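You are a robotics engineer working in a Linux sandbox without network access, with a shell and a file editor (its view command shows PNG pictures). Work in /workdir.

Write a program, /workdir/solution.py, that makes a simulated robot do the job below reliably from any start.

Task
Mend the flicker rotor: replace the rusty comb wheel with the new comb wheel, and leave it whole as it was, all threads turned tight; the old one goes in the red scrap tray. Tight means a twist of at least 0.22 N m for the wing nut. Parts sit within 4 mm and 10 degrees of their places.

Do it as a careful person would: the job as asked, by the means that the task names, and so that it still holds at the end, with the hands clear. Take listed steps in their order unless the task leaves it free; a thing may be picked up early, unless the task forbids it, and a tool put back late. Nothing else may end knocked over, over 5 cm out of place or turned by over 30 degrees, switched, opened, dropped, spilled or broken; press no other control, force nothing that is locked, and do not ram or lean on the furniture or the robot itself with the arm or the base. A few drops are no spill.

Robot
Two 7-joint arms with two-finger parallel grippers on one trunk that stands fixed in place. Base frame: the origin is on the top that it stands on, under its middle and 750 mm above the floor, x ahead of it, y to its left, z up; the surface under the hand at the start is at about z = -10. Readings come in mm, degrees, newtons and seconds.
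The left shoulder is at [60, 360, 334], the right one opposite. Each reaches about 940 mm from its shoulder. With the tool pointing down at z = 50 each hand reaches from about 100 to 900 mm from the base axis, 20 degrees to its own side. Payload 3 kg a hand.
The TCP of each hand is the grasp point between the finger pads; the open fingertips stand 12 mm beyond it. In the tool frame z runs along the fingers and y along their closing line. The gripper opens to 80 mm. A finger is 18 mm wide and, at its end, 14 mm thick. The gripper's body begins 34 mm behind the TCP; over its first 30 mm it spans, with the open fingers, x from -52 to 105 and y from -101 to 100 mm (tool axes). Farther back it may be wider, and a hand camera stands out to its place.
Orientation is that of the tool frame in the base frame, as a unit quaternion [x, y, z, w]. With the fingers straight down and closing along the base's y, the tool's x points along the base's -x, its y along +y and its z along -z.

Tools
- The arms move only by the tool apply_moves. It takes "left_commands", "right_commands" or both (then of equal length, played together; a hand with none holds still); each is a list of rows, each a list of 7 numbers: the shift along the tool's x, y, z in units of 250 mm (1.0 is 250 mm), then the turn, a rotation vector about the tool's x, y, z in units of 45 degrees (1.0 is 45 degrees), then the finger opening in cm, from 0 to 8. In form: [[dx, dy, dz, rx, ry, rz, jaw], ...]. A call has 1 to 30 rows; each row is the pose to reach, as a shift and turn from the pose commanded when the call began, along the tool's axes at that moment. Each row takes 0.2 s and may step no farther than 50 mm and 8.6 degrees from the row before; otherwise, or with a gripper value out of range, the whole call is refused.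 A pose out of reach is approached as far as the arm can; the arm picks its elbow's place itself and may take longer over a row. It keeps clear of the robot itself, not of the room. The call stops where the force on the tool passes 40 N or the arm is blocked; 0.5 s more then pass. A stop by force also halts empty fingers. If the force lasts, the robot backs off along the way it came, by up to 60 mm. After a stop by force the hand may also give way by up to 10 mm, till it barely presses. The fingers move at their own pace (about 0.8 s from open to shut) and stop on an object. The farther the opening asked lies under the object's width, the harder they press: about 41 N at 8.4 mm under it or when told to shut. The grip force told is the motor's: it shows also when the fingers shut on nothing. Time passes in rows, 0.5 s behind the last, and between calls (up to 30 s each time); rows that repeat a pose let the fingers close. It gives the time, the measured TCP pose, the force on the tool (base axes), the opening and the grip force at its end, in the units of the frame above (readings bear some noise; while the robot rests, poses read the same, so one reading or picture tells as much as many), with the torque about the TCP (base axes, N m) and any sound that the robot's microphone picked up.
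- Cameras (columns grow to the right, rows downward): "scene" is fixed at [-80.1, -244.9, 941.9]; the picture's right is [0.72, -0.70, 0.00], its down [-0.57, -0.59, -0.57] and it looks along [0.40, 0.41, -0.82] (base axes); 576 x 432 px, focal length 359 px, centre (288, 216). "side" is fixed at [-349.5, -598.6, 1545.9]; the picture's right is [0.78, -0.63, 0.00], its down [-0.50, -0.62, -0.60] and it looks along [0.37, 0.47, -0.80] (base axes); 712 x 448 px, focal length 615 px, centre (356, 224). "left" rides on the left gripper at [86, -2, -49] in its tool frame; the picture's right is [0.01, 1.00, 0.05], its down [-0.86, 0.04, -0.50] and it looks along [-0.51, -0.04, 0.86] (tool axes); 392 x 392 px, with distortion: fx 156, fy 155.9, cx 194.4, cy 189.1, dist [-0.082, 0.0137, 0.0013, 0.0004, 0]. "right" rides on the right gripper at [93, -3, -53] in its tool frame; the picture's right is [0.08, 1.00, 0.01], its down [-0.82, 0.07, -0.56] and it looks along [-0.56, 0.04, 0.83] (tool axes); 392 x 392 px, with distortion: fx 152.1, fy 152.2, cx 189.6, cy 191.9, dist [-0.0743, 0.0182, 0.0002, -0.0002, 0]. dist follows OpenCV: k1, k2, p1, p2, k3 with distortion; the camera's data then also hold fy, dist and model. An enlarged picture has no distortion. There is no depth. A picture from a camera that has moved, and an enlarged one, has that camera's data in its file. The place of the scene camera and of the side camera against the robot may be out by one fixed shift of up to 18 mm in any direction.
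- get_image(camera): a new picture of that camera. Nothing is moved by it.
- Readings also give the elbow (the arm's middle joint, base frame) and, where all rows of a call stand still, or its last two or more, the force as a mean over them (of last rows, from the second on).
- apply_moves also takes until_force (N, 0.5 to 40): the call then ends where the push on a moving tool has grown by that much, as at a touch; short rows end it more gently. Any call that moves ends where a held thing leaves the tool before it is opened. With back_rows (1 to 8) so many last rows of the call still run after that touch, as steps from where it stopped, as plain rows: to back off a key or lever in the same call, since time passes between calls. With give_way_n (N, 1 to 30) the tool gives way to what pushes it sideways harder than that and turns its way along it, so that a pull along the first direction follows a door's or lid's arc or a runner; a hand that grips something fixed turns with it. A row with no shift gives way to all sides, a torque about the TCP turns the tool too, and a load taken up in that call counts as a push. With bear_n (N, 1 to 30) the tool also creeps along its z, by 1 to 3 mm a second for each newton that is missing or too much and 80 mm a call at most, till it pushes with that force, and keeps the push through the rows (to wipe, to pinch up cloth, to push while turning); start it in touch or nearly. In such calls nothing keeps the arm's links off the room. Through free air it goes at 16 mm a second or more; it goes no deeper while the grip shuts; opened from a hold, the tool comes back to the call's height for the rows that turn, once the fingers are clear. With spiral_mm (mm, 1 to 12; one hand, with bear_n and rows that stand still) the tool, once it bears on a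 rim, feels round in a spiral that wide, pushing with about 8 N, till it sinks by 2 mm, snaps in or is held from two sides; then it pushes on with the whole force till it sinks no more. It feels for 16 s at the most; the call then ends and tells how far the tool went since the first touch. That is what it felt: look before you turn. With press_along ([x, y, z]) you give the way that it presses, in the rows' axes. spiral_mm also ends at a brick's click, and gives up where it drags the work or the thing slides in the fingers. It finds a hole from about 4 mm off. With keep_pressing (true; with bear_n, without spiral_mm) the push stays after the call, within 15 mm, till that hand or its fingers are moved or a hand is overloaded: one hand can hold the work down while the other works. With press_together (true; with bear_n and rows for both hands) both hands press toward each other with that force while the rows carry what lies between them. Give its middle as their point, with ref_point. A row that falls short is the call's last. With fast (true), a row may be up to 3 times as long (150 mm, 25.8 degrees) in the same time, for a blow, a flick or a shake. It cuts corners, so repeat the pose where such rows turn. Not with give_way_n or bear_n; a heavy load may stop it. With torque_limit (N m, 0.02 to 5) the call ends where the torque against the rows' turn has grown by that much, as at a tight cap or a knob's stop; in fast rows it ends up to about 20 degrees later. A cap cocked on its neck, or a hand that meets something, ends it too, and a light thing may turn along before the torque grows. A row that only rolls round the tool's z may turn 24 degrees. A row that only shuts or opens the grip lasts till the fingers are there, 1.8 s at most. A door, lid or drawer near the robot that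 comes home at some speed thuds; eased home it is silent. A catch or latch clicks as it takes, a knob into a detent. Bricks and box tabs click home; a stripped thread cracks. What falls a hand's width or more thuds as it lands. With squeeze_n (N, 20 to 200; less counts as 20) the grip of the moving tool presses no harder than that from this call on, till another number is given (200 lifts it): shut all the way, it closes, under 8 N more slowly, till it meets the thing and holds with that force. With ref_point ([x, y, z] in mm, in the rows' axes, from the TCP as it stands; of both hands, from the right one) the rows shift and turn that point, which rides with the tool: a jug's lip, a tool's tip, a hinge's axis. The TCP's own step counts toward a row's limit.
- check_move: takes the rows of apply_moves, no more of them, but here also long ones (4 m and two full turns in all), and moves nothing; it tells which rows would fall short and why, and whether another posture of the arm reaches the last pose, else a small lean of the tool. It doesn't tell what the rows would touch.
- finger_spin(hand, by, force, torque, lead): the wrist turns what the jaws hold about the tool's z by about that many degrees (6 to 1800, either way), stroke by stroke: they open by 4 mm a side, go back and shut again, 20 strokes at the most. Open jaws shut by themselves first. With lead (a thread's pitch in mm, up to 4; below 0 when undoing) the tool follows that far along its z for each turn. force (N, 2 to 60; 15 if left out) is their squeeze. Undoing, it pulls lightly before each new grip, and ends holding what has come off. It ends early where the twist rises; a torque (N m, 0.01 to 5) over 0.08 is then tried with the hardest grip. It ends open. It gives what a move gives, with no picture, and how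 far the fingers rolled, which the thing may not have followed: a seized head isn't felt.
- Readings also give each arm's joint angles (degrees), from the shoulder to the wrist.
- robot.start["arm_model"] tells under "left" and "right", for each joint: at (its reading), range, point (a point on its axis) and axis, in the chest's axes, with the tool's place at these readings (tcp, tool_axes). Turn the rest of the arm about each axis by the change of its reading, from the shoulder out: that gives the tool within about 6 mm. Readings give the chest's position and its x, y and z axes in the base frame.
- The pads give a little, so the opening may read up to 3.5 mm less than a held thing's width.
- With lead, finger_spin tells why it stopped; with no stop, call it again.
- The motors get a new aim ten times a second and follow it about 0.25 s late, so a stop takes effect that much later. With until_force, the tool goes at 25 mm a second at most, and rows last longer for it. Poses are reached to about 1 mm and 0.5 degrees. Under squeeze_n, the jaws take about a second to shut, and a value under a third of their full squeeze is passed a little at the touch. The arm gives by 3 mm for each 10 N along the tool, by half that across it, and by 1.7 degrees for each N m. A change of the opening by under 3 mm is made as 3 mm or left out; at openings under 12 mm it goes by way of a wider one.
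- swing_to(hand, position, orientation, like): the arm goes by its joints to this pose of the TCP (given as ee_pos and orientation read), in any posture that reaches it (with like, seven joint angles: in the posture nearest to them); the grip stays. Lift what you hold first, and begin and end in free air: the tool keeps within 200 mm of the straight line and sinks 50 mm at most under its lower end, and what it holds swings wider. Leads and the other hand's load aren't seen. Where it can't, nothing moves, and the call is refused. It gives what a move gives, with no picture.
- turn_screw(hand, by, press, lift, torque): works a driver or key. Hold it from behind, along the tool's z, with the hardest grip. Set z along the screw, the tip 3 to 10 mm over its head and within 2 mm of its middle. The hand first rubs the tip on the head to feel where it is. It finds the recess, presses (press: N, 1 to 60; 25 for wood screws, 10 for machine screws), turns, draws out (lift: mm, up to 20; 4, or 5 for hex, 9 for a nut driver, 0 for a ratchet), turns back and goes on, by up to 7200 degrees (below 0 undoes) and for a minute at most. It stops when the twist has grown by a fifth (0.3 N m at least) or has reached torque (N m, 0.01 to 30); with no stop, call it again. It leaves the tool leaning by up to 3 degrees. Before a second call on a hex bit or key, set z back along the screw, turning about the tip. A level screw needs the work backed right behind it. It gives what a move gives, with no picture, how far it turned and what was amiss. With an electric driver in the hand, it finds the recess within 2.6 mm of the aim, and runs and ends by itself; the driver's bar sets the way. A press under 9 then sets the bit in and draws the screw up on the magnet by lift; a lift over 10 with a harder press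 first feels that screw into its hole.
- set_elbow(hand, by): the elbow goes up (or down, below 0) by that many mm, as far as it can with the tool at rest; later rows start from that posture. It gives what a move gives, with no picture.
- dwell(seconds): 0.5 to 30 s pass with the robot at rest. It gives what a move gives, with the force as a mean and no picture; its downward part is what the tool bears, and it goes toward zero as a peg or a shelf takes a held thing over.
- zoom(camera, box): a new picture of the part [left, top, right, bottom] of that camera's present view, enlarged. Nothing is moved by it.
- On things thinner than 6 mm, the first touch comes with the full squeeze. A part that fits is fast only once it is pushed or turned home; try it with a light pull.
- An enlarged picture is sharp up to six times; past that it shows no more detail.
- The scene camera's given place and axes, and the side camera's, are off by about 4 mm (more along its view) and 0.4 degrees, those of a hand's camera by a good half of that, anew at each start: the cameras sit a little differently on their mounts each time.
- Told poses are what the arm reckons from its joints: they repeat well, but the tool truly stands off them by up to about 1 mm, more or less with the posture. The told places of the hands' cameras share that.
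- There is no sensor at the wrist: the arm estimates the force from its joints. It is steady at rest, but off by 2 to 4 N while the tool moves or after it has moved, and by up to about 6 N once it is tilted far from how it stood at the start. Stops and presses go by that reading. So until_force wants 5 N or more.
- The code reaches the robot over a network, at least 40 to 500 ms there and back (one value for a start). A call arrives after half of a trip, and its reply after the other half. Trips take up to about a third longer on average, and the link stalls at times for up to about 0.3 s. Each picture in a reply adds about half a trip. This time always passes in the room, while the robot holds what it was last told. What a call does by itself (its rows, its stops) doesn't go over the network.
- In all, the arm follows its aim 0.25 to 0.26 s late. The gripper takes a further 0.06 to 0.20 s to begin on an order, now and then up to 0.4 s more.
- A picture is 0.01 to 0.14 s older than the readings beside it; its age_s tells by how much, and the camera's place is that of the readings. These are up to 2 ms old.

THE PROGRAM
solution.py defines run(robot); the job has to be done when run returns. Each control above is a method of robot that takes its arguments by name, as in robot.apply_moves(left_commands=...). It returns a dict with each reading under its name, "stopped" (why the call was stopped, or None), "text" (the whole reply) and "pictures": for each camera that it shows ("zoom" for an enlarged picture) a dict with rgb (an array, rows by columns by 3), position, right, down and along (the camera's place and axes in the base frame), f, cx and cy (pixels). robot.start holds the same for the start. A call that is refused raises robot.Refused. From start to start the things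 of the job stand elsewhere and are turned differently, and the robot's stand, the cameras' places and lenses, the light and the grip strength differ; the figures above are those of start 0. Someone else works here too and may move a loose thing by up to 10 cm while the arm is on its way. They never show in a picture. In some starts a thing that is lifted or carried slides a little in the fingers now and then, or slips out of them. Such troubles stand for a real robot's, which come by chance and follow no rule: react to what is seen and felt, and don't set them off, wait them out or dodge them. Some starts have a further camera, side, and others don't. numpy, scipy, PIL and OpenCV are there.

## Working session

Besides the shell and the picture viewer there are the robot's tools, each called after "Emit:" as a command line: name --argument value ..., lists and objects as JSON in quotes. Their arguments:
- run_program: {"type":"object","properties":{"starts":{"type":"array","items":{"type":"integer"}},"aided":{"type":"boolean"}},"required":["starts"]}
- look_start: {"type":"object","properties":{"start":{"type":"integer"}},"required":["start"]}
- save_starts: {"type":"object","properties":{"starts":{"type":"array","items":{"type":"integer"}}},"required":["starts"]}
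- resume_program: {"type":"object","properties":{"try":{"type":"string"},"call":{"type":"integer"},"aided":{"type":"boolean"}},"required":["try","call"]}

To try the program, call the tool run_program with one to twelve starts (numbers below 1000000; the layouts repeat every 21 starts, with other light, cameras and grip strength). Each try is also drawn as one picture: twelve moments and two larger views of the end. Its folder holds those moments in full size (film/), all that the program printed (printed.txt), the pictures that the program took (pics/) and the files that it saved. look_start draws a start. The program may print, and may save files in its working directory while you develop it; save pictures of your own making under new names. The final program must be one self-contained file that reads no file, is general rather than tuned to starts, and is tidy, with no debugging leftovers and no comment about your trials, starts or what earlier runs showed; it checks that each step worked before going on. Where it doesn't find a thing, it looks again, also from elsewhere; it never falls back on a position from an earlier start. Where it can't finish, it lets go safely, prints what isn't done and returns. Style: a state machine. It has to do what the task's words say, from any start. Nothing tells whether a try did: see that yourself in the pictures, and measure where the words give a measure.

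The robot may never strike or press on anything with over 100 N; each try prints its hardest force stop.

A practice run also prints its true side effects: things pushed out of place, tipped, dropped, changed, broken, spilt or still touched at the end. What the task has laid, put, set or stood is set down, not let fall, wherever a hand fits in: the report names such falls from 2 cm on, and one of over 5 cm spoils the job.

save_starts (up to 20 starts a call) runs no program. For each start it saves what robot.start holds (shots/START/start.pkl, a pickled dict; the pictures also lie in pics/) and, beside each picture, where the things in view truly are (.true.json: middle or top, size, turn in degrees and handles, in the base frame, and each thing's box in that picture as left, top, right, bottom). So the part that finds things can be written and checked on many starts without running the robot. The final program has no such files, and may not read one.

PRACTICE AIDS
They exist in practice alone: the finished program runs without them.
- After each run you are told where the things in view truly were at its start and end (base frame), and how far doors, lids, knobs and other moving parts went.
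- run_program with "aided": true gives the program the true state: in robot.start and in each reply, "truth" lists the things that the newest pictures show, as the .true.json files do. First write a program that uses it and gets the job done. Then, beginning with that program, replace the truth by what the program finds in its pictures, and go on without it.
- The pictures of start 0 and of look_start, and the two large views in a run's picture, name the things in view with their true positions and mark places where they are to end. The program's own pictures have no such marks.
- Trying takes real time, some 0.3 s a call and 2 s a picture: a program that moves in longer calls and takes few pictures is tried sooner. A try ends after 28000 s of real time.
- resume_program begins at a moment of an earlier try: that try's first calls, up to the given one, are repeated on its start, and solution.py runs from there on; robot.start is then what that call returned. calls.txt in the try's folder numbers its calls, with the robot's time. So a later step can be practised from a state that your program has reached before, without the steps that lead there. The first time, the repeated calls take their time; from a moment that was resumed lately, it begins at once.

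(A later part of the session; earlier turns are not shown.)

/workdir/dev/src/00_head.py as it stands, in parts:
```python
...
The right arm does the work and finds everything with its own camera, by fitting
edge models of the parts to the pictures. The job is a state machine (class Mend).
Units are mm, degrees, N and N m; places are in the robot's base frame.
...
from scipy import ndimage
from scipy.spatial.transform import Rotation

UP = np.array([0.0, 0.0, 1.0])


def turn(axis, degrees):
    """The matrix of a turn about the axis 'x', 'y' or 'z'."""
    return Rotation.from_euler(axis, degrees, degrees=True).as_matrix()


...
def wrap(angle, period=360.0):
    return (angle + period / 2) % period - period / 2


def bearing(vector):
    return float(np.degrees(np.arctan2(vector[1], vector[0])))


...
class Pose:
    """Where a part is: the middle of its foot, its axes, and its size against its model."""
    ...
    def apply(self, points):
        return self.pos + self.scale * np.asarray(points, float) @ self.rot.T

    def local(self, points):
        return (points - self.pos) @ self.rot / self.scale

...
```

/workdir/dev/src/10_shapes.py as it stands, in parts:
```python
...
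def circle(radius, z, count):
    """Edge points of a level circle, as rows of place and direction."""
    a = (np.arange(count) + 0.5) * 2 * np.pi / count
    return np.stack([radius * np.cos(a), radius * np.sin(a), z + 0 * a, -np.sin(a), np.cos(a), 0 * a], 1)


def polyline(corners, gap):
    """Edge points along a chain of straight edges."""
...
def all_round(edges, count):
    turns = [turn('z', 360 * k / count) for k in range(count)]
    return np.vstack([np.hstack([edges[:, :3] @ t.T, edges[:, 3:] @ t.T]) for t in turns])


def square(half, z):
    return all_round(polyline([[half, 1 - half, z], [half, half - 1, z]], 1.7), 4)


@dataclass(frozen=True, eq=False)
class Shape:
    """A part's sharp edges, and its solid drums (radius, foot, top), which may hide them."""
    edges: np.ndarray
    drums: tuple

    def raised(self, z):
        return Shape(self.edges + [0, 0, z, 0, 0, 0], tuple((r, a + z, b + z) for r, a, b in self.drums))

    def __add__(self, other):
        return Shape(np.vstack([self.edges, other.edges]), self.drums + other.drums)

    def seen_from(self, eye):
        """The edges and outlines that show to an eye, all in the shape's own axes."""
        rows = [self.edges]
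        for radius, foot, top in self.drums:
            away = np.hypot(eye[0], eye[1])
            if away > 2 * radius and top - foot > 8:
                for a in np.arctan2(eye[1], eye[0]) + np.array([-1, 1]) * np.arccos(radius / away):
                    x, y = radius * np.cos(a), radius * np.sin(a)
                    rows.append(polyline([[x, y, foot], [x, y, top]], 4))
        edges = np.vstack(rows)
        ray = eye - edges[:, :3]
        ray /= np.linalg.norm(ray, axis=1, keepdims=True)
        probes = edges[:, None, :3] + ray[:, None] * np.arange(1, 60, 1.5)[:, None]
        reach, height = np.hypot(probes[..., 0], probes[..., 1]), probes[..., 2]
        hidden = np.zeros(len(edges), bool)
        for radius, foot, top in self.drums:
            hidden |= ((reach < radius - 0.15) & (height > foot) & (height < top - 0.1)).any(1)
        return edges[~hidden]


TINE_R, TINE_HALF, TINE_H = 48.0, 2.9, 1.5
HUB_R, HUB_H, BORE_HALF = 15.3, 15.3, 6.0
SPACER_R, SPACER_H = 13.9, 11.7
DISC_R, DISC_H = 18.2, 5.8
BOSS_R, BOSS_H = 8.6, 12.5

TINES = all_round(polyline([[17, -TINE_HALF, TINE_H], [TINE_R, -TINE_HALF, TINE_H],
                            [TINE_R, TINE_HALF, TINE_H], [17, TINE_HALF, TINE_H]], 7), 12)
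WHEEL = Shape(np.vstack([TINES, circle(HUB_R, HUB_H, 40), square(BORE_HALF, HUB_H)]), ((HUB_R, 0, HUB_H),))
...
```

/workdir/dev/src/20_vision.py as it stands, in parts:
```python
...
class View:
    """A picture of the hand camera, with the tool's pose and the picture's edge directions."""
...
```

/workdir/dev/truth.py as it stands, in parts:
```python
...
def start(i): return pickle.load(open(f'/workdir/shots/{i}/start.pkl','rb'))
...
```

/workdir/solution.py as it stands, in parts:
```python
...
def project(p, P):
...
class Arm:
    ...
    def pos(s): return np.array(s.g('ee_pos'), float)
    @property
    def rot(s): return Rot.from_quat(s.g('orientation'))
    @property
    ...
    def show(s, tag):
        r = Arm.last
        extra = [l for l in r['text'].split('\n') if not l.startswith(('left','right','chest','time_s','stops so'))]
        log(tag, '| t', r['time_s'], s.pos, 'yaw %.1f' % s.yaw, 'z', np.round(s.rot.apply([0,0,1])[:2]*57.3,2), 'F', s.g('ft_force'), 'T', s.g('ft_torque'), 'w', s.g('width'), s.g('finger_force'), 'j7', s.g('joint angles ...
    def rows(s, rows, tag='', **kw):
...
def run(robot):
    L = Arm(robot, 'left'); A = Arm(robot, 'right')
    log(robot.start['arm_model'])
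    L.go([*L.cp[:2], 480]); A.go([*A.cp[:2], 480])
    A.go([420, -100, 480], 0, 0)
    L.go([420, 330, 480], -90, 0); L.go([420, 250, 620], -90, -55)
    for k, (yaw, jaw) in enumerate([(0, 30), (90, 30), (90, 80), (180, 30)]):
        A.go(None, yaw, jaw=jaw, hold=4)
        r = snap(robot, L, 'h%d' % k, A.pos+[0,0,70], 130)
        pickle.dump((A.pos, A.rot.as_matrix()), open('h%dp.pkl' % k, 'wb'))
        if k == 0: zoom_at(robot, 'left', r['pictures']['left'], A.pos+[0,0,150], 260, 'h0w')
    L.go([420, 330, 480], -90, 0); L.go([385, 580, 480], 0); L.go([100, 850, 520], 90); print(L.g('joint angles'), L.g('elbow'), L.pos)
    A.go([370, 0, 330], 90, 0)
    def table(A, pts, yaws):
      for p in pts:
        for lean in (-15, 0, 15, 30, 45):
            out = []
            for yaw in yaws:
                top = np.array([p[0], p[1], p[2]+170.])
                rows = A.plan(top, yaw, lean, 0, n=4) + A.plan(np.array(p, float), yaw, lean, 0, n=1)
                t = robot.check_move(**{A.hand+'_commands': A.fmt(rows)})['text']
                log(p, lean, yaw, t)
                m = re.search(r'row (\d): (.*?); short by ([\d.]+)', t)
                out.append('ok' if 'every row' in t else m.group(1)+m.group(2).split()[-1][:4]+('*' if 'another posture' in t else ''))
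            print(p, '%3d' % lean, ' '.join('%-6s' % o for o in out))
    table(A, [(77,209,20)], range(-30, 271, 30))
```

View /workdir/dev/m.png

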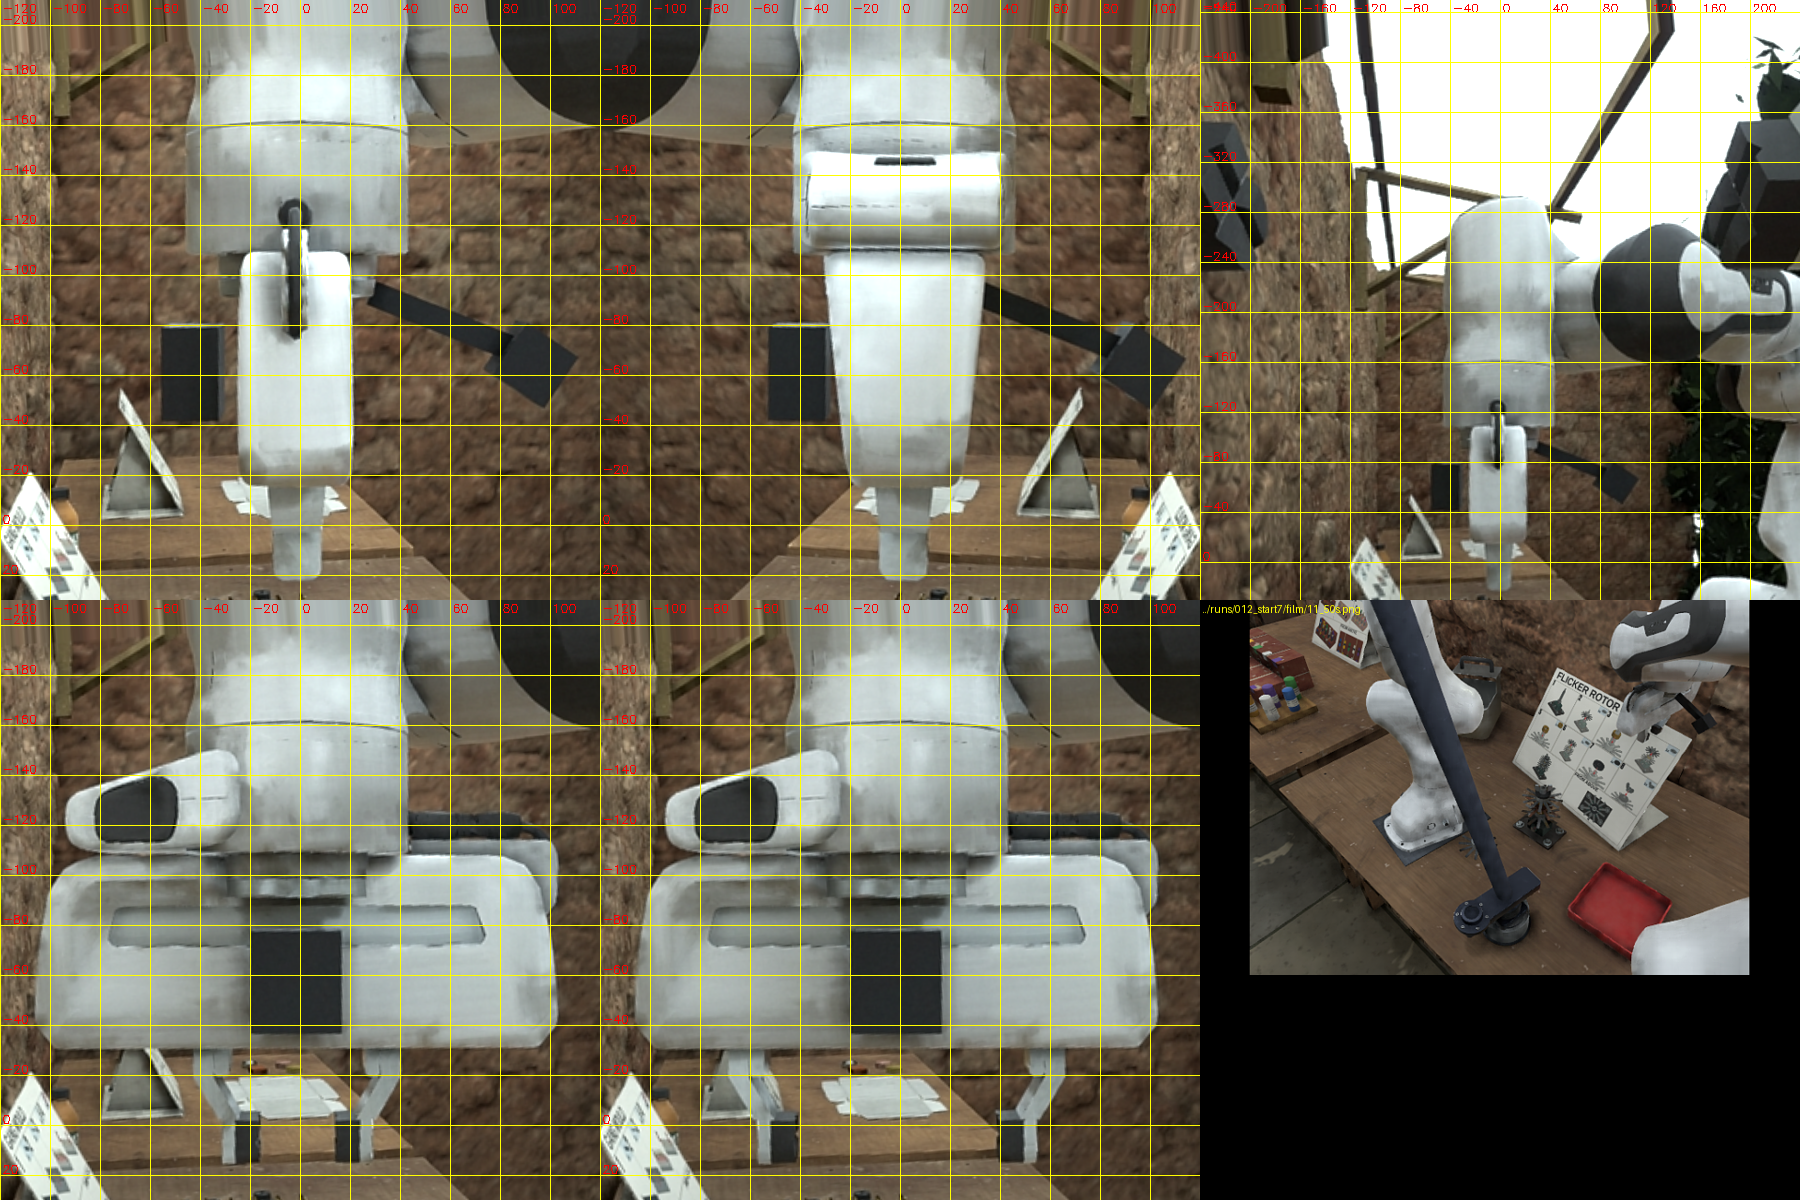

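```bash
cd /workdir/dev && python3 - <<'E'
import re
p='src/10_shapes.py'; s=open(p).read()
i=s.index('@dataclass(frozen=True, eq=False)\nclass Shape')
s=s[:i]+'''@dataclass(frozen=True, eq=False)
class Shape:
    """A part's sharp edges, and what may hide them: drums (radius, foot, top) and convex blocks (face planes)."""
    edges: np.ndarray
    drums: tuple
    blocks: tuple = ()

    def seen_from(self, eye):
        """The edges and outlines that show to an eye, all in the shape's own axes."""
        rows = [self.edges]
        for radius, foot, top in self.drums:
            away = np.hypot(eye[0], eye[1])
            if away > 2 * radius and top - foot > 8:
                for a in np.arctan2(eye[1], eye[0]) + np.array([-1, 1]) * np.arccos(radius / away):
                    x, y = radius * np.cos(a), radius * np.sin(a)
                    rows.append(polyline([[x, y, foot], [x, y, top]], 4))
        edges = np.vstack(rows)
        ray = eye - edges[:, :3]
        ray /= np.linalg.norm(ray, axis=1, keepdims=True)
        probes = edges[:, None, :3] + ray[:, None] * np.geomspace(1, 50, 18)[:, None]
        reach, height = np.hypot(probes[..., 0], probes[..., 1]), probes[..., 2]
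        hidden = np.zeros(len(edges), bool)
        for radius, foot, top in self.drums:
            hidden |= ((reach < radius - 0.15) & (height > foot) & (height < top - 0.1)).any(1)
        for faces in self.blocks:
            hidden |= (probes @ faces[:, :3].T + faces[:, 3] < -0.15).all(2).any(1)
        return edges[~hidden]


@dataclass(frozen=True, eq=False)
class Kind:
    """A kind of part, and how it is gripped."""
    shape: Shape
    radius: float       # over all
    height: float       # over all
    waist: float        # the radius that the fingers hold
    tip: float          # how far over its foot the fingers end
    period: float       # the turn after which its outline repeats; 0 if it is round


TINE_R, TINE_HALF, TINE_H = 48.0, 2.9, 1.5
HUB_R, HUB_H, BORE_HALF = 15.3, 15.3, 6.0
SPACER_R, SPACER_H = 13.9, 11.6
DISC_R, DISC_H = 18.2, 5.8
BOSS_R, BOSS_H, HOLE_R = 8.6, 12.7, 4.0
WING, WING_HALF = [(8.5, 3.0), (15.6, 4.0), (21.0, 13.8), (19.0, 21.0), (11.4, 20.3), (7.0, BOSS_H)], 1.8
STUD_R, SHAFT_R, BASE_R, BASE_H = 3.6, 7.8, 70.0, 18.0
TOP_SEAT, SHOULDER, STUD_TOP = 111.5, 14.5, 31.5    # over the table; the last two over the top seat
PITCH = 1.25

TINES = all_round(polyline([[17, -TINE_HALF, TINE_H], [TINE_R, -TINE_HALF, TINE_H],
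                            [TINE_R, TINE_HALF, TINE_H], [17, TINE_HALF, TINE_H]], 7), 12)
WING_FACES = [[[[end * x, side * WING_HALF, z] for x, z in WING] for side in (-1, 1)] for end in (-1, 1)]
HUB = ((HUB_R, 0, HUB_H),)
BORE = Shape(square(BORE_HALF, HUB_H), ())
CROWN = Shape(np.vstack([TINES, circle(DISC_R, HUB_H, 48), circle(DISC_R, HUB_H + DISC_H, 48)]),
              HUB + ((DISC_R, HUB_H, HUB_H + DISC_H), (BOSS_R, HUB_H + DISC_H, HUB_H + DISC_H + BOSS_H)))

WHEEL = Kind(Shape(np.vstack([TINES, circle(HUB_R, HUB_H, 40), BORE.edges]), HUB),
             radius=TINE_R, height=HUB_H, waist=HUB_R, tip=4.0, period=30)
SPACER = Kind(Shape(np.vstack([circle(SPACER_R, SPACER_H, 40), circle(SPACER_R, 0, 40), circle(BOSS_R, SPACER_H, 28)]),
                    ((SPACER_R, 0, SPACER_H),)),
              radius=SPACER_R, height=SPACER_H, waist=SPACER_R, tip=2.5, period=0)
DISC = Kind(Shape(np.vstack([circle(DISC_R, DISC_H, 48), circle(DISC_R, 0, 48), circle(HOLE_R, DISC_H, 12)]),
                  ((DISC_R, 0, DISC_H),)),
            radius=DISC_R, height=DISC_H, waist=DISC_R, tip=0.5, period=0)
NUT = Kind(Shape(np.vstack([circle(BOSS_R, BOSS_H, 28), circle(BOSS_R, 0, 28), circle(HOLE_R, BOSS_H, 16),
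                            *(polyline(face, 3) for wing in WING_FACES for face in wing)]),
                 ((BOSS_R, 0, BOSS_H),), tuple(ConvexHull(np.vstack(wing)).equations for wing in WING_FACES)),
           radius=21.0, height=21.0, waist=BOSS_R, tip=3.0, period=180)


'''
open(p,'w').write(s)
p='src/00_head.py'; s=open(p).read()
s=s.replace('from scipy.spatial.transform','from scipy.spatial import ConvexHull\nfrom scipy.spatial.transform')
open(p,'w').write(s)
E
cat > src/30_arm.py <<'E'
# ---------------------------------------------------------------- moving

class Trouble(Exception):
    """A step did not go as planned."""


@dataclass(frozen=True)
class Stance:
    """A pose of the tool: pointing down, turned about the vertical by yaw and about its closing line by lean."""
    pos: np.ndarray
    yaw: float
    lean: float = 0.0

    @property
    def pose(self):
        return Pose(self.pos, turn('z', self.yaw) @ turn('y', 180 + self.lean))

    def raised(self, by):
        return replace(self, pos=self.pos + by * UP)

    def at_height(self, z):
        return replace(self, pos=at_height(self.pos, z))

    def off(self, other):
        """The distance and the angle to another stance."""
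        return np.linalg.norm(other.pos - self.pos), np.hypot(other.yaw - self.yaw, other.lean - self.lean)

    def steps_to(self, goal, shift, angle):
        """Stances on the straight way to the goal, no farther apart than this shift and angle."""
        count = max(1, int(np.ceil(max(np.divide(self.off(goal), (shift, angle))))))
        return [Stance(self.pos + (goal.pos - self.pos) * t, self.yaw + (goal.yaw - self.yaw) * t,
                       self.lean + (goal.lean - self.lean) * t) for t in np.arange(1, count + 1) / count]


class Arm:
    """The right arm with its gripper and camera."""

    def __init__(self, robot):
        self.robot, self.reply = robot, robot.start
        model = robot.start['arm_model']['right']
        self.shoulder, self.wrist_range = np.array(model['point'][0]), model['range'][6]
        self.jaw = OPEN
        self.mount = np.zeros(6)
        self.lens = None

    def read(self, name):
        return np.array(self.reply['right_' + name], float)

    @property
    def width(self):
        return float(self.read('width'))

    @property
    def tool(self):
        return Pose(self.read('ee_pos'), Rotation.from_quat(self.read('orientation')).as_matrix())

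    @property
    def stance(self):
        """The measured stance; the wrist's angle tells in which full turn its yaw lies."""
        tool = self.tool
        rough = bearing(tool.pos - self.shoulder) - self.read('joint angles')[6]
        return Stance(tool.pos, rough + wrap(bearing(tool.rot[:, 1]) - 90 - rough), bearing([-tool.rot[2, 2], tool.rot[2, 0]]))

    def yaw_range(self, place):
        """The yaws that the wrist can take over a place."""
        ahead = bearing(place - self.shoulder)
        return ahead - self.wrist_range[1] + 12, ahead - self.wrist_range[0] - 12

    def _rows(self, stances):
        tool = self.tool
        return [[*map(float, tool.local(stance.pos) / 250),
                 *map(float, Rotation.from_matrix(tool.rot.T @ stance.pose.rot).as_rotvec(degrees=True) / 45),
                 self.jaw / 10] for stance in stances]

    def play(self, rows, **options):
        """Plays rows, and tells whether they ran to their end."""
        self.reply = self.robot.apply_moves(right_commands=rows, **options)
        if self.jaw == SHUT and self.width < EMPTY_BELOW:
            raise Trouble('the fingers are empty')
        return not self.reply['stopped']

    def reaches(self, way):
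        """Whether the arm can follow these stances, one after the other."""
        stances = [step for a, b in zip([self.stance, *way], way) for step in a.steps_to(b, 250, 60)]
        return 'every row is in reach' in self.robot.check_move(right_commands=self._rows(stances[:30]))['text']

    def advance(self, goal, shift=40.0, **options):
        """Goes straight toward the goal, and tells whether it got there without a stop."""
        while True:
            steps = self.stance.steps_to(goal, shift, 8)
            if not self.play(self._rows(steps[:21]), **options):
                return False
            if max(self.stance.off(steps[:21][-1])) > 8:
                raise Trouble('the arm fell short')
            if len(steps) <= 21:
                return True

    def go(self, goal, shift=40.0):
        if not self.advance(goal, shift):
            raise Trouble('the arm was stopped on its way')

    def settle(self, goal):
        """Goes to a goal nearby, and trims off what it misses it by."""
        for _ in range(4):
            self.go(goal, 10)
            if max(self.stance.off(goal)) < 0.35:
                break

    def feel(self, goal, shift=2.0, force=6.0):
        """Creeps toward the goal, and tells whether it touched something."""
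        return not self.advance(goal, shift, until_force=force)

    def set_jaw(self, jaw):
        self.jaw = float(min(jaw, OPEN))
        self.play([[0, 0, 0, 0, 0, 0, self.jaw / 10]])

    def look(self, place=None, radius=None):
        """A view of all that the camera sees, or an enlarged one of a ball round a place."""
        if place is None:
            self.reply = self.robot.get_image(camera='right')
            self.lens = View(self.reply['pictures']['right'], self.tool, self.width, self.mount)
            return self.lens
        same_spot = self.lens.tool.apply(self.tool.local(place))
        ray = same_spot - self.lens.eye
        across = np.linalg.svd(ray[None])[2][1:]
        pixels = self.lens.project(same_spot + circle(radius, 0, 12)[:, :2] @ across)
        half = np.clip(np.ptp(pixels, axis=0).mean() / 2, 30, self.lens.size.min() / 2)
        middle = np.clip(self.lens.project(same_spot), half, self.lens.size - half)
        reply = self.robot.zoom(camera='right', box=[int(v) for v in (*(middle - half), *(middle + half))])
        return View(reply['pictures']['zoom'], self.tool, self.width, self.mount)


def park_left_arm(robot):
    """Lifts the left hand and swings it out to its own side, where it leaves the most room."""
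    tool = Pose(np.array(robot.start['left_ee_pos']), Rotation.from_quat(robot.start['left_orientation']).as_matrix())
    rise = tool.local(at_height(tool.pos, max(tool.pos[2], 480))) / 250
    robot.apply_moves(left_commands=[[*map(float, rise * k / 10), 0, 0, 0, OPEN / 10] for k in range(1, 11)])
    aside = Stance(at_height(robot.start['arm_model']['left']['point'][0], 560) + [0, 470, 0], 90)
    robot.swing_to(hand='left', position=aside.pos.tolist(), like=[-90, -10, 0, 100, 0, 90, 0],
                   orientation=Rotation.from_matrix(aside.pose.rot).as_quat().tolist())


E
python3 - <<'E'
p='/workdir/dev/src/00_head.py'; s=open(p).read()
s=s.replace("UP = np.array([0.0, 0.0, 1.0])\n","UP = np.array([0.0, 0.0, 1.0])\nOPEN, SHUT, EMPTY_BELOW = 80.0, 0.0, 10.0\n")
open(p,'w').write(s)
E
cat > wrap.py <<'E'

# ---- development wrapper
import pickle as _pk, time as _time, traceback as _tb
np.set_printoptions(precision=1, suppress=True, linewidth=200)
_LOG = open('log.txt', 'w')
def log(*a): print(*[round(float(x), 2) if isinstance(x, (float, np.floating)) else x for x in a], file=_LOG, flush=True)
TRUTH = []
def truth(name): return [(t['centre'], t['yaw'], t['tilt'], t['foot_top_z'][0]) for t in TRUTH if t['name'] == name and 'centre' in t]
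class _Spy:
    def __init__(s, robot): s.r, s.start, s.Refused, s.n, s.k, s.last = robot, robot.start, robot.Refused, 0, 0, robot.start; TRUTH[:] = robot.start.get('truth') or []
    def __getattr__(s, name):
        def call(**kw):
            s.n += 1
            r = getattr(s.r, name)(**kw)
            opts = {k: (np.round(v, 2).tolist() if not isinstance(v, str) else v) for k, v in kw.items() if not k.endswith('commands') and k != 'camera'}
            if name == 'check_move':
                if 'every row' not in r['text']: log('   ', s.n, 'check', r['text'][:170].replace('\n', ' '))
                return r
            if 'right_ee_pos' in r: s.last = r
            if r.get('pictures'):
                s.k += 1; TRUTH[:] = r.get('truth') or []
                _pk.dump(dict(picture=list(r['pictures'].values())[0], truth=r.get('truth'), **{k: s.last['right_'+k] for k in ('ee_pos', 'orientation', 'width')}), open('v%03d.pkl' % s.k, 'wb'))
                log('   ', s.n, name, 'v%03d' % s.k, opts)
            else:
                R = Rotation.from_quat(r['right_orientation']).as_matrix()
                extra = [l[:220] for l in r['text'].split('\n') if not l.startswith(('left', 'right', 'chest', 'time_s', 'stops so', 'head'))]
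                log('   ', s.n, name[:5], len(kw.get('right_commands', [])), opts or '', 't', r['time_s'], np.array(r['right_ee_pos']), 'yaw %.1f lean %.1f' % ((bearing(R[:, 1])-90+70) % 360-70, bearing([-R[2, 2], R[2, 0]])),
                    'F', np.array(r['right_ft_force']), 'Tz', r['right_ft_torque'][2], 'w', r['right_width'], *extra)
            return r
        return call
_run = run
def run(robot):
    t = _time.time(), _time.process_time()
    try: _run(_Spy(robot))
    except Exception: log(_tb.format_exc()); raise
    finally: log('real', _time.time()-t[0], 'cpu', _time.process_time()-t[1])
E
cat > build.py <<'E'
import sys, glob
mode = sys.argv[1]
s = ''.join(open(f).read() for f in sorted(glob.glob('/workdir/dev/src/*.py')))
if mode == 'final':
    s = ''.join(l for l in s.splitlines(True) if '#DBG' not in l).rstrip() + '\n'
else:
    s += ''.join(open(f).read() for f in sys.argv[2:]) + open('/workdir/dev/wrap.py').read()
compile(s, 'solution.py', 'exec')
open('/workdir/solution.py', 'w').write(s); print(len(s.splitlines()), 'lines')
E
cat > x1.py <<'E'
def run(robot):
    park_left_arm(robot)
    A = Arm(robot)
    A.go(A.stance.at_height(max(360, A.stance.pos[2])))
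    log(A.reply['left_joint angles'])
    T = []
    for y in (-180, 160):
        A.go(Stance(np.array([370., y, 340]), 0, 30)); A.look(); T += TRUTH; A.look(np.array([300., y, 0]), 250); T += TRUTH
    w = max([t for t in T if t['name'] == 'comb wheel'], key=lambda t: t['centre'][2])
    c = np.array([*w['centre'][:2], w['foot_top_z'][0]])
    for yaw, lean, h, back in [(20, 0, 170, 0), (20, 0, 80, 0), (110, 0, 80, 0), (200, 0, 80, 0), (250, 0, 80, 0), (240, 40, 80, -35), (70, -20, 70, 20), (70, 0, 90, 110)]:
        s = Stance(c + h*UP - back*turn('z', yaw)[:, 0], yaw, lean)
        if A.reaches([s]): A.go(s)
        A.look(c+10*UP, 58)
    A.go(A.stance.at_height(250))
    n = [t for t in T if t['name'] == 'wing nut'][0]
    s = Stance(c+70*UP, (n['yaw']+20) % 180-20)
    A.jaw = 24; A.go(s.at_height(250)); A.go(s); A.settle(s)
    for st in (2, 1, 0.5):
        A.feel(s.raised(-45), st, 6); log('touch', A.stance.pos[2]-12, [t['foot_top_z'] for t in T if t['name'] == 'end disc'][:1]); A.go(s.raised(-28))
    A.go(s.raised(30))
E
python3 build.py dev x1.py; python3 - <<'E'
import sys; sys.path.insert(0,'/workdir/dev')
from truth import *
import numpy as np
for k in ('left_ee_pos','right_ee_pos'):
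    a=np.array([start(i)[k] for i in range(20)]); print(k,a.min(0),a.max(0))
E
```

```text
577 lines
left_ee_pos [385.8  96.3 326.3] [659.1 579.7 436. ]
right_ee_pos [ 415.7 -360.   332.8] [694.4  67.9 435.8]
```

Emit:
run_program --starts '[0,1,2,3,4,5,6,7,8,9]' --aided true

```text
start 0: the program crashed; ended at 9 s after 5 calls; force stops 0; side effects: none; picture: runs/013_start0/film.png
truly, at the start (base frame, mm): comb wheel middle [299.0, 188.0, 55.0], turned -87.0 degrees; comb wheel middle [331.0, 344.0, -2.0], turned 99.0 degrees; comb wheel middle [299.0, 188.0, 109.0], turned -87.0 degrees; end disc middle [299.0, 188.0, 119.0], turned -87.0 degrees; wing nut middle [299.0, 188.0, 134.0], turned 78.0 degrees; rusty comb wheel middle [299.0, 188.0, 82.0], turned -87.0 degrees; red scrap tray inside top [197.0, -105.0, -5.0], turned -113.0 degrees; leaflet middle [553.0, 273.0, 117.0], turned -83.0 degrees; flicker case middle [571.0, 692.0, 98.0], turned -98.0 degrees
truly, at the end (base frame, mm): comb wheel middle [299.0, 188.0, 55.0], turned -87.0 degrees; comb wheel middle [331.0, 344.0, -2.0], turned 99.0 degrees; comb wheel middle [299.0, 188.0, 109.0], turned -87.0 degrees; end disc middle [299.0, 188.0, 119.0], turned -87.0 degrees; wing nut middle [299.0, 188.0, 134.0], turned 78.0 degrees; rusty comb wheel middle [299.0, 188.0, 82.0], turned -87.0 degrees; red scrap tray inside top [197.0, -105.0, -5.0], turned -113.0 degrees; red scrap tray middle [197.0, -105.0, 7.0], turned -113.0 degrees
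Traceback (most recent call last):
  File "solution.py", line 575, in run
    try: _run(_Spy(robot))
         ~~~~^^^^^^^^^^^^^
  File "solution.py", line 528, in run
    A.go(Stance(np.array([370., y, 340]), 0, 30)); A.look(); T += TRUTH; A.look(np.array([300., y, 0]), 250); T += TRUTH
                                                   ~~~~~~^^
  File "solution.py", line 499, in look
    self.lens = View(self.reply['pictures']['right'], self.tool, self.width, self.mount)
                                                      ^^^^^^^^^
  File "solution.py", line 433, in tool
    return Pose(self.read('ee_pos'), Rotation.from_quat(self.read('orientation')).as_matrix())
                ~~~~~~~~~^^^^^^^^^^
  File "solution.py", line 425, in read
    return np.array(self.reply['right_' + name], float)
                    ~~~~~~~~~~^^^^^^^^^^^^^^^^^
KeyError: 'right_ee_pos'

start 1: the program crashed; ended at 10 s after 5 calls; force stops 0; side effects: none; picture: runs/013_start1/film.png
truly, at the start (base frame, mm): comb wheel middle [364.0, 128.0, 62.0], turned -96.0 degrees; comb wheel middle [385.0, 320.0, 5.0], turned -135.0 degrees; comb wheel middle [364.0, 128.0, 116.0], turned -96.0 degrees; end disc middle [364.0, 128.0, 127.0], turned -96.0 degrees; wing nut middle [364.0, 128.0, 140.0], turned 108.0 degrees; rusty comb wheel middle [364.0, 128.0, 89.0], turned -96.0 degrees; red scrap tray inside top [259.0, -215.0, 1.0], turned -93.0 degrees; leaflet middle [625.0, 108.0, 129.0], turned -95.0 degrees
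truly, at the end (base frame, mm): comb wheel middle [364.0, 128.0, 62.0], turned -96.0 degrees; comb wheel middle [385.0, 320.0, 5.0], turned -135.0 degrees; comb wheel middle [364.0, 128.0, 116.0], turned -96.0 degrees; end disc middle [364.0, 128.0, 127.0], turned -96.0 degrees; wing nut middle [364.0, 128.0, 140.0], turned 108.0 degrees; rusty comb wheel middle [364.0, 128.0, 89.0], turned -96.0 degrees; red scrap tray inside top [259.0, -215.0, 1.0], turned -93.0 degrees; red scrap tray middle [259.0, -215.0, 12.0], turned -93.0 degrees
Traceback (most recent call last):
  File "solution.py", line 575, in run
    try: _run(_Spy(robot))
         ~~~~^^^^^^^^^^^^^
  File "solution.py", line 528, in run
    A.go(Stance(np.array([370., y, 340]), 0, 30)); A.look(); T += TRUTH; A.look(np.array([300., y, 0]), 250); T += TRUTH
                                                   ~~~~~~^^
  File "solution.py", line 499, in look
    self.lens = View(self.reply['pictures']['right'], self.tool, self.width, self.mount)
                                                      ^^^^^^^^^
  File "solution.py", line 433, in tool
    return Pose(self.read('ee_pos'), Rotation.from_quat(self.read('orientation')).as_matrix())
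                ~~~~~~~~~^^^^^^^^^^
  File "solution.py", line 425, in read
    return np.array(self.reply['right_' + name], float)
                    ~~~~~~~~~~^^^^^^^^^^^^^^^^^
KeyError: 'right_ee_pos'

start 2: the program crashed; ended at 9 s after 5 calls; force stops 0; side effects: none; picture: runs/013_start2/film.png
truly, at the start (base frame, mm): comb wheel middle [315.0, 137.0, 61.0], turned -84.0 degrees; comb wheel middle [217.0, 222.0, 2.0], turned 147.0 degrees; brass spacer middle [315.0, 137.0, 102.0], turned -84.0 degrees; comb wheel middle [315.0, 137.0, 116.0], turned -84.0 degrees; end disc middle [315.0, 137.0, 126.0], turned -84.0 degrees; wing nut middle [315.0, 137.0, 140.0], turned -84.0 degrees; rusty comb wheel middle [315.0, 137.0, 88.0], turned -84.0 degrees; red scrap tray inside top [402.0, -202.0, -2.0], turned -118.0 degrees; leaflet middle [538.0, 188.0, 117.0], turned -87.0 degrees; red scrap tray middle [402.0, -202.0, 9.0], turned -118.0 degrees; flicker case middle [519.0, 658.0, 98.0], turned -28.0 degrees
truly, at the end (base frame, mm): comb wheel middle [315.0, 137.0, 61.0], turned -84.0 degrees; comb wheel middle [217.0, 222.0, 2.0], turned 147.0 degrees; brass spacer middle [315.0, 137.0, 102.0], turned -84.0 degrees; comb wheel middle [315.0, 137.0, 116.0], turned -84.0 degrees; end disc middle [315.0, 137.0, 126.0], turned -84.0 degrees; wing nut middle [315.0, 137.0, 140.0], turned -84.0 degrees; rusty comb wheel middle [315.0, 137.0, 88.0], turned -84.0 degrees; red scrap tray inside top [402.0, -202.0, -2.0], turned -118.0 degrees; red scrap tray middle [402.0, -202.0, 9.0], turned -118.0 degrees
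Traceback (most recent call last):
  File "solution.py", line 575, in run
    try: _run(_Spy(robot))
         ~~~~^^^^^^^^^^^^^
  File "solution.py", line 528, in run
    A.go(Stance(np.array([370., y, 340]), 0, 30)); A.look(); T += TRUTH; A.look(np.array([300., y, 0]), 250); T += TRUTH
                                                   ~~~~~~^^
  File "solution.py", line 499, in look
    self.lens = View(self.reply['pictures']['right'], self.tool, self.width, self.mount)
                                                      ^^^^^^^^^
  File "solution.py", line 433, in tool
    return Pose(self.read('ee_pos'), Rotation.from_quat(self.read('orientation')).as_matrix())
                ~~~~~~~~~^^^^^^^^^^
  File "solution.py", line 425, in read
    return np.array(self.reply['right_' + name], float)
                    ~~~~~~~~~~^^^^^^^^^^^^^^^^^
KeyError: 'right_ee_pos'

start 3: the program crashed; ended at 10 s after 5 calls; force stops 0; side effects: none; picture: runs/013_start3/film.png
truly, at the start (base frame, mm): comb wheel middle [227.0, 55.0, 54.0], turned -95.0 degrees; comb wheel middle [186.0, 197.0, -2.0], turned 11.0 degrees; comb wheel middle [227.0, 55.0, 107.0], turned -95.0 degrees; end disc middle [227.0, 55.0, 117.0], turned -95.0 degrees; wing nut middle [227.0, 55.0, 131.0], turned -95.0 degrees; rusty comb wheel middle [227.0, 55.0, 81.0], turned -95.0 degrees; red scrap tray inside top [294.0, -257.0, -6.0], turned -82.0 degrees; leaflet middle [527.0, 88.0, 126.0], turned -95.0 degrees; red scrap tray middle [294.0, -257.0, 4.0], turned -82.0 degrees; flicker case middle [526.0, 518.0, 89.0], turned -59.0 degrees
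truly, at the end (base frame, mm): comb wheel middle [227.0, 55.0, 54.0], turned -95.0 degrees; comb wheel middle [186.0, 197.0, -2.0], turned 11.0 degrees; comb wheel middle [227.0, 55.0, 107.0], turned -95.0 degrees; end disc middle [227.0, 55.0, 117.0], turned -95.0 degrees; wing nut middle [227.0, 55.0, 131.0], turned -95.0 degrees; rusty comb wheel middle [227.0, 55.0, 81.0], turned -95.0 degrees; red scrap tray inside top [294.0, -257.0, -6.0], turned -82.0 degrees; red scrap tray middle [294.0, -257.0, 4.0], turned -82.0 degrees; leaflet middle [527.0, 88.0, 126.0], turned -95.0 degrees
Traceback (most recent call last):
  File "solution.py", line 575, in run
    try: _run(_Spy(robot))
         ~~~~^^^^^^^^^^^^^
  File "solution.py", line 528, in run
    A.go(Stance(np.array([370., y, 340]), 0, 30)); A.look(); T += TRUTH; A.look(np.array([300., y, 0]), 250); T += TRUTH
                                                   ~~~~~~^^
  File "solution.py", line 499, in look
    self.lens = View(self.reply['pictures']['right'], self.tool, self.width, self.mount)
                                                      ^^^^^^^^^
  File "solution.py", line 433, in tool
    return Pose(self.read('ee_pos'), Rotation.from_quat(self.read('orientation')).as_matrix())
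                ~~~~~~~~~^^^^^^^^^^
  File "solution.py", line 425, in read
    return np.array(self.reply['right_' + name], float)
                    ~~~~~~~~~~^^^^^^^^^^^^^^^^^
KeyError: 'right_ee_pos'

start 4: the program crashed; ended at 10 s after 5 calls; force stops 0; side effects: none; picture: runs/013_start4/film.png
truly, at the start (base frame, mm): comb wheel middle [354.0, 39.0, 67.0], turned -98.0 degrees; comb wheel middle [189.0, 219.0, 7.0], turned 62.0 degrees; brass spacer middle [354.0, 39.0, 109.0], turned -98.0 degrees; comb wheel middle [354.0, 39.0, 123.0], turned -98.0 degrees; end disc middle [354.0, 39.0, 134.0], turned -98.0 degrees; wing nut middle [354.0, 39.0, 148.0], turned 98.0 degrees; rusty comb wheel middle [354.0, 39.0, 95.0], turned -98.0 degrees; red scrap tray inside top [218.0, -228.0, 3.0], turned -105.0 degrees; flicker case middle [706.0, 492.0, 107.0], turned -41.0 degrees; leaflet middle [538.0, 45.0, 127.0], turned -92.0 degrees
truly, at the end (base frame, mm): comb wheel middle [354.0, 39.0, 67.0], turned -98.0 degrees; comb wheel middle [189.0, 219.0, 7.0], turned 62.0 degrees; brass spacer middle [354.0, 39.0, 109.0], turned -98.0 degrees; comb wheel middle [354.0, 39.0, 123.0], turned -98.0 degrees; end disc middle [354.0, 39.0, 134.0], turned -98.0 degrees; wing nut middle [354.0, 39.0, 148.0], turned 98.0 degrees; rusty comb wheel middle [354.0, 39.0, 95.0], turned -98.0 degrees; red scrap tray inside top [218.0, -228.0, 3.0], turned -105.0 degrees; red scrap tray middle [218.0, -228.0, 13.0], turned -105.0 degrees; leaflet middle [538.0, 45.0, 127.0], turned -92.0 degrees
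Traceback (most recent call last):
  File "solution.py", line 575, in run
    try: _run(_Spy(robot))
         ~~~~^^^^^^^^^^^^^
  File "solution.py", line 528, in run
    A.go(Stance(np.array([370., y, 340]), 0, 30)); A.look(); T += TRUTH; A.look(np.array([300., y, 0]), 250); T += TRUTH
                                                   ~~~~~~^^
  File "solution.py", line 499, in look
    self.lens = View(self.reply['pictures']['right'], self.tool, self.width, self.mount)
                                                      ^^^^^^^^^
  File "solution.py", line 433, in tool
    return Pose(self.read('ee_pos'), Rotation.from_quat(self.read('orientation')).as_matrix())
                ~~~~~~~~~^^^^^^^^^^
  File "solution.py", line 425, in read
    return np.array(self.reply['right_' + name], float)
                    ~~~~~~~~~~^^^^^^^^^^^^^^^^^
KeyError: 'right_ee_pos'

start 5: the program crashed; ended at 10 s after 5 calls; force stops 0; side effects: none; picture: runs/013_start5/film.png
truly, at the start (base frame, mm): comb wheel middle [335.0, -36.0, 58.0], turned -95.0 degrees; brass spacer middle [335.0, -36.0, 72.0], turned -95.0 degrees; comb wheel middle [221.0, 105.0, 0.0], turned 52.0 degrees; brass spacer middle [335.0, -36.0, 100.0], turned -95.0 degrees; comb wheel middle [335.0, -36.0, 113.0], turned -95.0 degrees; end disc middle [335.0, -36.0, 124.0], turned -95.0 degrees; wing nut middle [335.0, -36.0, 138.0], turned 166.0 degrees; rusty comb wheel middle [335.0, -36.0, 86.0], turned -95.0 degrees; red scrap tray inside top [245.0, -247.0, -4.0], turned -124.0 degrees; leaflet middle [571.0, -41.0, 133.0], turned -82.0 degrees; red scrap tray middle [245.0, -247.0, 7.0], turned -124.0 degrees
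truly, at the end (base frame, mm): comb wheel middle [335.0, -36.0, 58.0], turned -95.0 degrees; brass spacer middle [335.0, -36.0, 72.0], turned -95.0 degrees; comb wheel middle [221.0, 105.0, 0.0], turned 52.0 degrees; comb wheel middle [335.0, -36.0, 113.0], turned -95.0 degrees; end disc middle [335.0, -36.0, 124.0], turned -95.0 degrees; wing nut middle [335.0, -36.0, 138.0], turned 166.0 degrees; rusty comb wheel middle [335.0, -36.0, 86.0], turned -95.0 degrees; red scrap tray inside top [245.0, -247.0, -4.0], turned -124.0 degrees; leaflet middle [571.0, -41.0, 133.0], turned -82.0 degrees; red scrap tray middle [245.0, -247.0, 7.0], turned -124.0 degrees
Traceback (most recent call last):
  File "solution.py", line 575, in run
    try: _run(_Spy(robot))
         ~~~~^^^^^^^^^^^^^
  File "solution.py", line 528, in run
    A.go(Stance(np.array([370., y, 340]), 0, 30)); A.look(); T += TRUTH; A.look(np.array([300., y, 0]), 250); T += TRUTH
                                                   ~~~~~~^^
  File "solution.py", line 499, in look
    self.lens = View(self.reply['pictures']['right'], self.tool, self.width, self.mount)
                                                      ^^^^^^^^^
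  File "solution.py", line 433, in tool
    return Pose(self.read('ee_pos'), Rotation.from_quat(self.read('orientation')).as_matrix())
                ~~~~~~~~~^^^^^^^^^^
  File "solution.py", line 425, in read
    return np.array(self.reply['right_' + name], float)
                    ~~~~~~~~~~^^^^^^^^^^^^^^^^^
KeyError: 'right_ee_pos'

start 6: the program crashed; ended at 9 s after 5 calls; force stops 0; side effects: none; picture: runs/013_start6/film.png
truly, at the start (base frame, mm): comb wheel middle [316.0, -33.0, 59.0], turned -76.0 degrees; brass spacer middle [316.0, -33.0, 73.0], turned -76.0 degrees; comb wheel middle [243.0, 166.0, -1.0], turned -13.0 degrees; brass spacer middle [316.0, -33.0, 100.0], turned -76.0 degrees; comb wheel middle [316.0, -33.0, 114.0], turned -76.0 degrees; end disc middle [316.0, -33.0, 125.0], turned -76.0 degrees; wing nut middle [316.0, -33.0, 139.0], turned -76.0 degrees; rusty comb wheel middle [316.0, -33.0, 86.0], turned -76.0 degrees; red scrap tray inside top [336.0, -367.0, -4.0], turned -98.0 degrees; leaflet middle [579.0, 7.0, 114.0], turned -89.0 degrees; red scrap tray middle [336.0, -367.0, 7.0], turned -98.0 degrees
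truly, at the end (base frame, mm): comb wheel middle [316.0, -33.0, 59.0], turned -76.0 degrees; brass spacer middle [316.0, -33.0, 73.0], turned -76.0 degrees; comb wheel middle [243.0, 166.0, -1.0], turned -13.0 degrees; comb wheel middle [316.0, -33.0, 114.0], turned -76.0 degrees; end disc middle [316.0, -33.0, 125.0], turned -76.0 degrees; wing nut middle [316.0, -33.0, 139.0], turned -76.0 degrees; rusty comb wheel middle [316.0, -33.0, 86.0], turned -76.0 degrees; red scrap tray inside top [336.0, -367.0, -4.0], turned -98.0 degrees; leaflet middle [579.0, 7.0, 114.0], turned -89.0 degrees; red scrap tray middle [336.0, -367.0, 7.0], turned -98.0 degrees
Traceback (most recent call last):
  File "solution.py", line 575, in run
    try: _run(_Spy(robot))
         ~~~~^^^^^^^^^^^^^
  File "solution.py", line 528, in run
    A.go(Stance(np.array([370., y, 340]), 0, 30)); A.look(); T += TRUTH; A.look(np.array([300., y, 0]), 250); T += TRUTH
                                                   ~~~~~~^^
  File "solution.py", line 499, in look
    self.lens = View(self.reply['pictures']['right'], self.tool, self.width, self.mount)
                                                      ^^^^^^^^^
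  File "solution.py", line 433, in tool
    return Pose(self.read('ee_pos'), Rotation.from_quat(self.read('orientation')).as_matrix())
                ~~~~~~~~~^^^^^^^^^^
  File "solution.py", line 425, in read
    return np.array(self.reply['right_' + name], float)
                    ~~~~~~~~~~^^^^^^^^^^^^^^^^^
KeyError: 'right_ee_pos'

start 7: the program crashed; ended at 10 s after 5 calls; force stops 0; side effects: none; picture: runs/013_start7/film.png
truly, at the start (base frame, mm): comb wheel middle [233.0, 149.0, 65.0], turned -81.0 degrees; brass spacer middle [233.0, 149.0, 79.0], turned -81.0 degrees; comb wheel middle [77.0, 209.0, 5.0], turned -132.0 degrees; brass spacer middle [233.0, 149.0, 107.0], turned -81.0 degrees; comb wheel middle [233.0, 149.0, 121.0], turned -81.0 degrees; end disc middle [233.0, 149.0, 132.0], turned -81.0 degrees; wing nut middle [233.0, 149.0, 147.0], turned -37.0 degrees; rusty comb wheel middle [233.0, 149.0, 93.0], turned -81.0 degrees; red scrap tray inside top [208.0, -135.0, 1.0], turned -78.0 degrees; leaflet middle [448.0, 189.0, 136.0], turned -92.0 degrees; flicker case middle [396.0, 681.0, 108.0], turned -53.0 degrees
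truly, at the end (base frame, mm): comb wheel middle [233.0, 149.0, 65.0], turned -81.0 degrees; brass spacer middle [233.0, 149.0, 79.0], turned -81.0 degrees; comb wheel middle [77.0, 209.0, 5.0], turned -132.0 degrees; brass spacer middle [233.0, 149.0, 107.0], turned -81.0 degrees; comb wheel middle [233.0, 149.0, 121.0], turned -81.0 degrees; end disc middle [233.0, 149.0, 132.0], turned -81.0 degrees; wing nut middle [233.0, 149.0, 147.0], turned -37.0 degrees; rusty comb wheel middle [233.0, 149.0, 93.0], turned -81.0 degrees; red scrap tray inside top [208.0, -135.0, 1.0], turned -78.0 degrees; red scrap tray middle [208.0, -135.0, 12.0], turned -78.0 degrees
Traceback (most recent call last):
  File "solution.py", line 575, in run
    try: _run(_Spy(robot))
         ~~~~^^^^^^^^^^^^^
  File "solution.py", line 528, in run
    A.go(Stance(np.array([370., y, 340]), 0, 30)); A.look(); T += TRUTH; A.look(np.array([300., y, 0]), 250); T += TRUTH
                                                   ~~~~~~^^
  File "solution.py", line 499, in look
    self.lens = View(self.reply['pictures']['right'], self.tool, self.width, self.mount)
                                                      ^^^^^^^^^
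  File "solution.py", line 433, in tool
    return Pose(self.read('ee_pos'), Rotation.from_quat(self.read('orientation')).as_matrix())
                ~~~~~~~~~^^^^^^^^^^
  File "solution.py", line 425, in read
    return np.array(self.reply['right_' + name], float)
                    ~~~~~~~~~~^^^^^^^^^^^^^^^^^
KeyError: 'right_ee_pos'

start 8: the program crashed; ended at 10 s after 5 calls; force stops 0; side effects: none; picture: runs/013_start8/film.png
truly, at the start (base frame, mm): comb wheel middle [341.0, 170.0, 54.0], turned -95.0 degrees; comb wheel middle [224.0, 179.0, -2.0], turned 103.0 degrees; comb wheel middle [341.0, 170.0, 106.0], turned -95.0 degrees; end disc middle [341.0, 170.0, 116.0], turned -95.0 degrees; wing nut middle [341.0, 170.0, 129.0], turned -95.0 degrees; rusty comb wheel middle [341.0, 170.0, 80.0], turned -95.0 degrees; red scrap tray inside top [311.0, -169.0, -6.0], turned -129.0 degrees; leaflet middle [547.0, 186.0, 130.0], turned -101.0 degrees
truly, at the end (base frame, mm): comb wheel middle [341.0, 170.0, 54.0], turned -95.0 degrees; comb wheel middle [224.0, 179.0, -2.0], turned 103.0 degrees; comb wheel middle [341.0, 170.0, 106.0], turned -95.0 degrees; end disc middle [341.0, 170.0, 116.0], turned -95.0 degrees; wing nut middle [341.0, 170.0, 129.0], turned -95.0 degrees; rusty comb wheel middle [341.0, 170.0, 80.0], turned -95.0 degrees; red scrap tray inside top [311.0, -169.0, -6.0], turned -129.0 degrees; red scrap tray middle [311.0, -169.0, 5.0], turned -129.0 degrees
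Traceback (most recent call last):
  File "solution.py", line 575, in run
    try: _run(_Spy(robot))
         ~~~~^^^^^^^^^^^^^
  File "solution.py", line 528, in run
    A.go(Stance(np.array([370., y, 340]), 0, 30)); A.look(); T += TRUTH; A.look(np.array([300., y, 0]), 250); T += TRUTH
                                                   ~~~~~~^^
  File "solution.py", line 499, in look
    self.lens = View(self.reply['pictures']['right'], self.tool, self.width, self.mount)
                                                      ^^^^^^^^^
  File "solution.py", line 433, in tool
    return Pose(self.read('ee_pos'), Rotation.from_quat(self.read('orientation')).as_matrix())
                ~~~~~~~~~^^^^^^^^^^
  File "solution.py", line 425, in read
    return np.array(self.reply['right_' + name], float)
                    ~~~~~~~~~~^^^^^^^^^^^^^^^^^
KeyError: 'right_ee_pos'

start 9: the program crashed; ended at 8 s after 5 calls; force stops 0; side effects: none; picture: runs/013_start9/film.png
truly, at the start (base frame, mm): comb wheel middle [306.0, 44.0, 54.0], turned -102.0 degrees; brass spacer middle [306.0, 44.0, 67.0], turned -102.0 degrees; comb wheel middle [342.0, 294.0, -2.0], turned 1.0 degrees; brass spacer middle [306.0, 44.0, 93.0], turned -102.0 degrees; comb wheel middle [306.0, 44.0, 106.0], turned -102.0 degrees; end disc middle [306.0, 44.0, 117.0], turned -102.0 degrees; wing nut middle [306.0, 44.0, 130.0], turned 110.0 degrees; rusty comb wheel middle [306.0, 44.0, 80.0], turned -102.0 degrees; red scrap tray inside top [191.0, -149.0, -5.0], turned -90.0 degrees; leaflet middle [574.0, 91.0, 114.0], turned -111.0 degrees; flicker case middle [673.0, 452.0, 97.0], turned -105.0 degrees
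truly, at the end (base frame, mm): comb wheel middle [306.0, 44.0, 54.0], turned -102.0 degrees; brass spacer middle [306.0, 44.0, 67.0], turned -102.0 degrees; comb wheel middle [342.0, 294.0, -2.0], turned 1.0 degrees; brass spacer middle [306.0, 44.0, 93.0], turned -102.0 degrees; comb wheel middle [306.0, 44.0, 106.0], turned -102.0 degrees; end disc middle [306.0, 44.0, 117.0], turned -102.0 degrees; wing nut middle [306.0, 44.0, 130.0], turned 110.0 degrees; rusty comb wheel middle [306.0, 44.0, 80.0], turned -102.0 degrees; red scrap tray inside top [191.0, -149.0, -5.0], turned -90.0 degrees; red scrap tray middle [191.0, -149.0, 6.0], turned -90.0 degrees; leaflet middle [574.0, 91.0, 114.0], turned -111.0 degrees
Traceback (most recent call last):
  File "solution.py", line 575, in run
    try: _run(_Spy(robot))
         ~~~~^^^^^^^^^^^^^
  File "solution.py", line 528, in run
    A.go(Stance(np.array([370., y, 340]), 0, 30)); A.look(); T += TRUTH; A.look(np.array([300., y, 0]), 250); T += TRUTH
                                                   ~~~~~~^^
  File "solution.py", line 499, in look
    self.lens = View(self.reply['pictures']['right'], self.tool, self.width, self.mount)
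                                                      ^^^^^^^^^
  File "solution.py", line 433, in tool
    return Pose(self.read('ee_pos'), Rotation.from_quat(self.read('orientation')).as_matrix())
                ~~~~~~~~~^^^^^^^^^^
  File "solution.py", line 425, in read
    return np.array(self.reply['right_' + name], float)
                    ~~~~~~~~~~^^^^^^^^^^^^^^^^^
KeyError: 'right_ee_pos'
```

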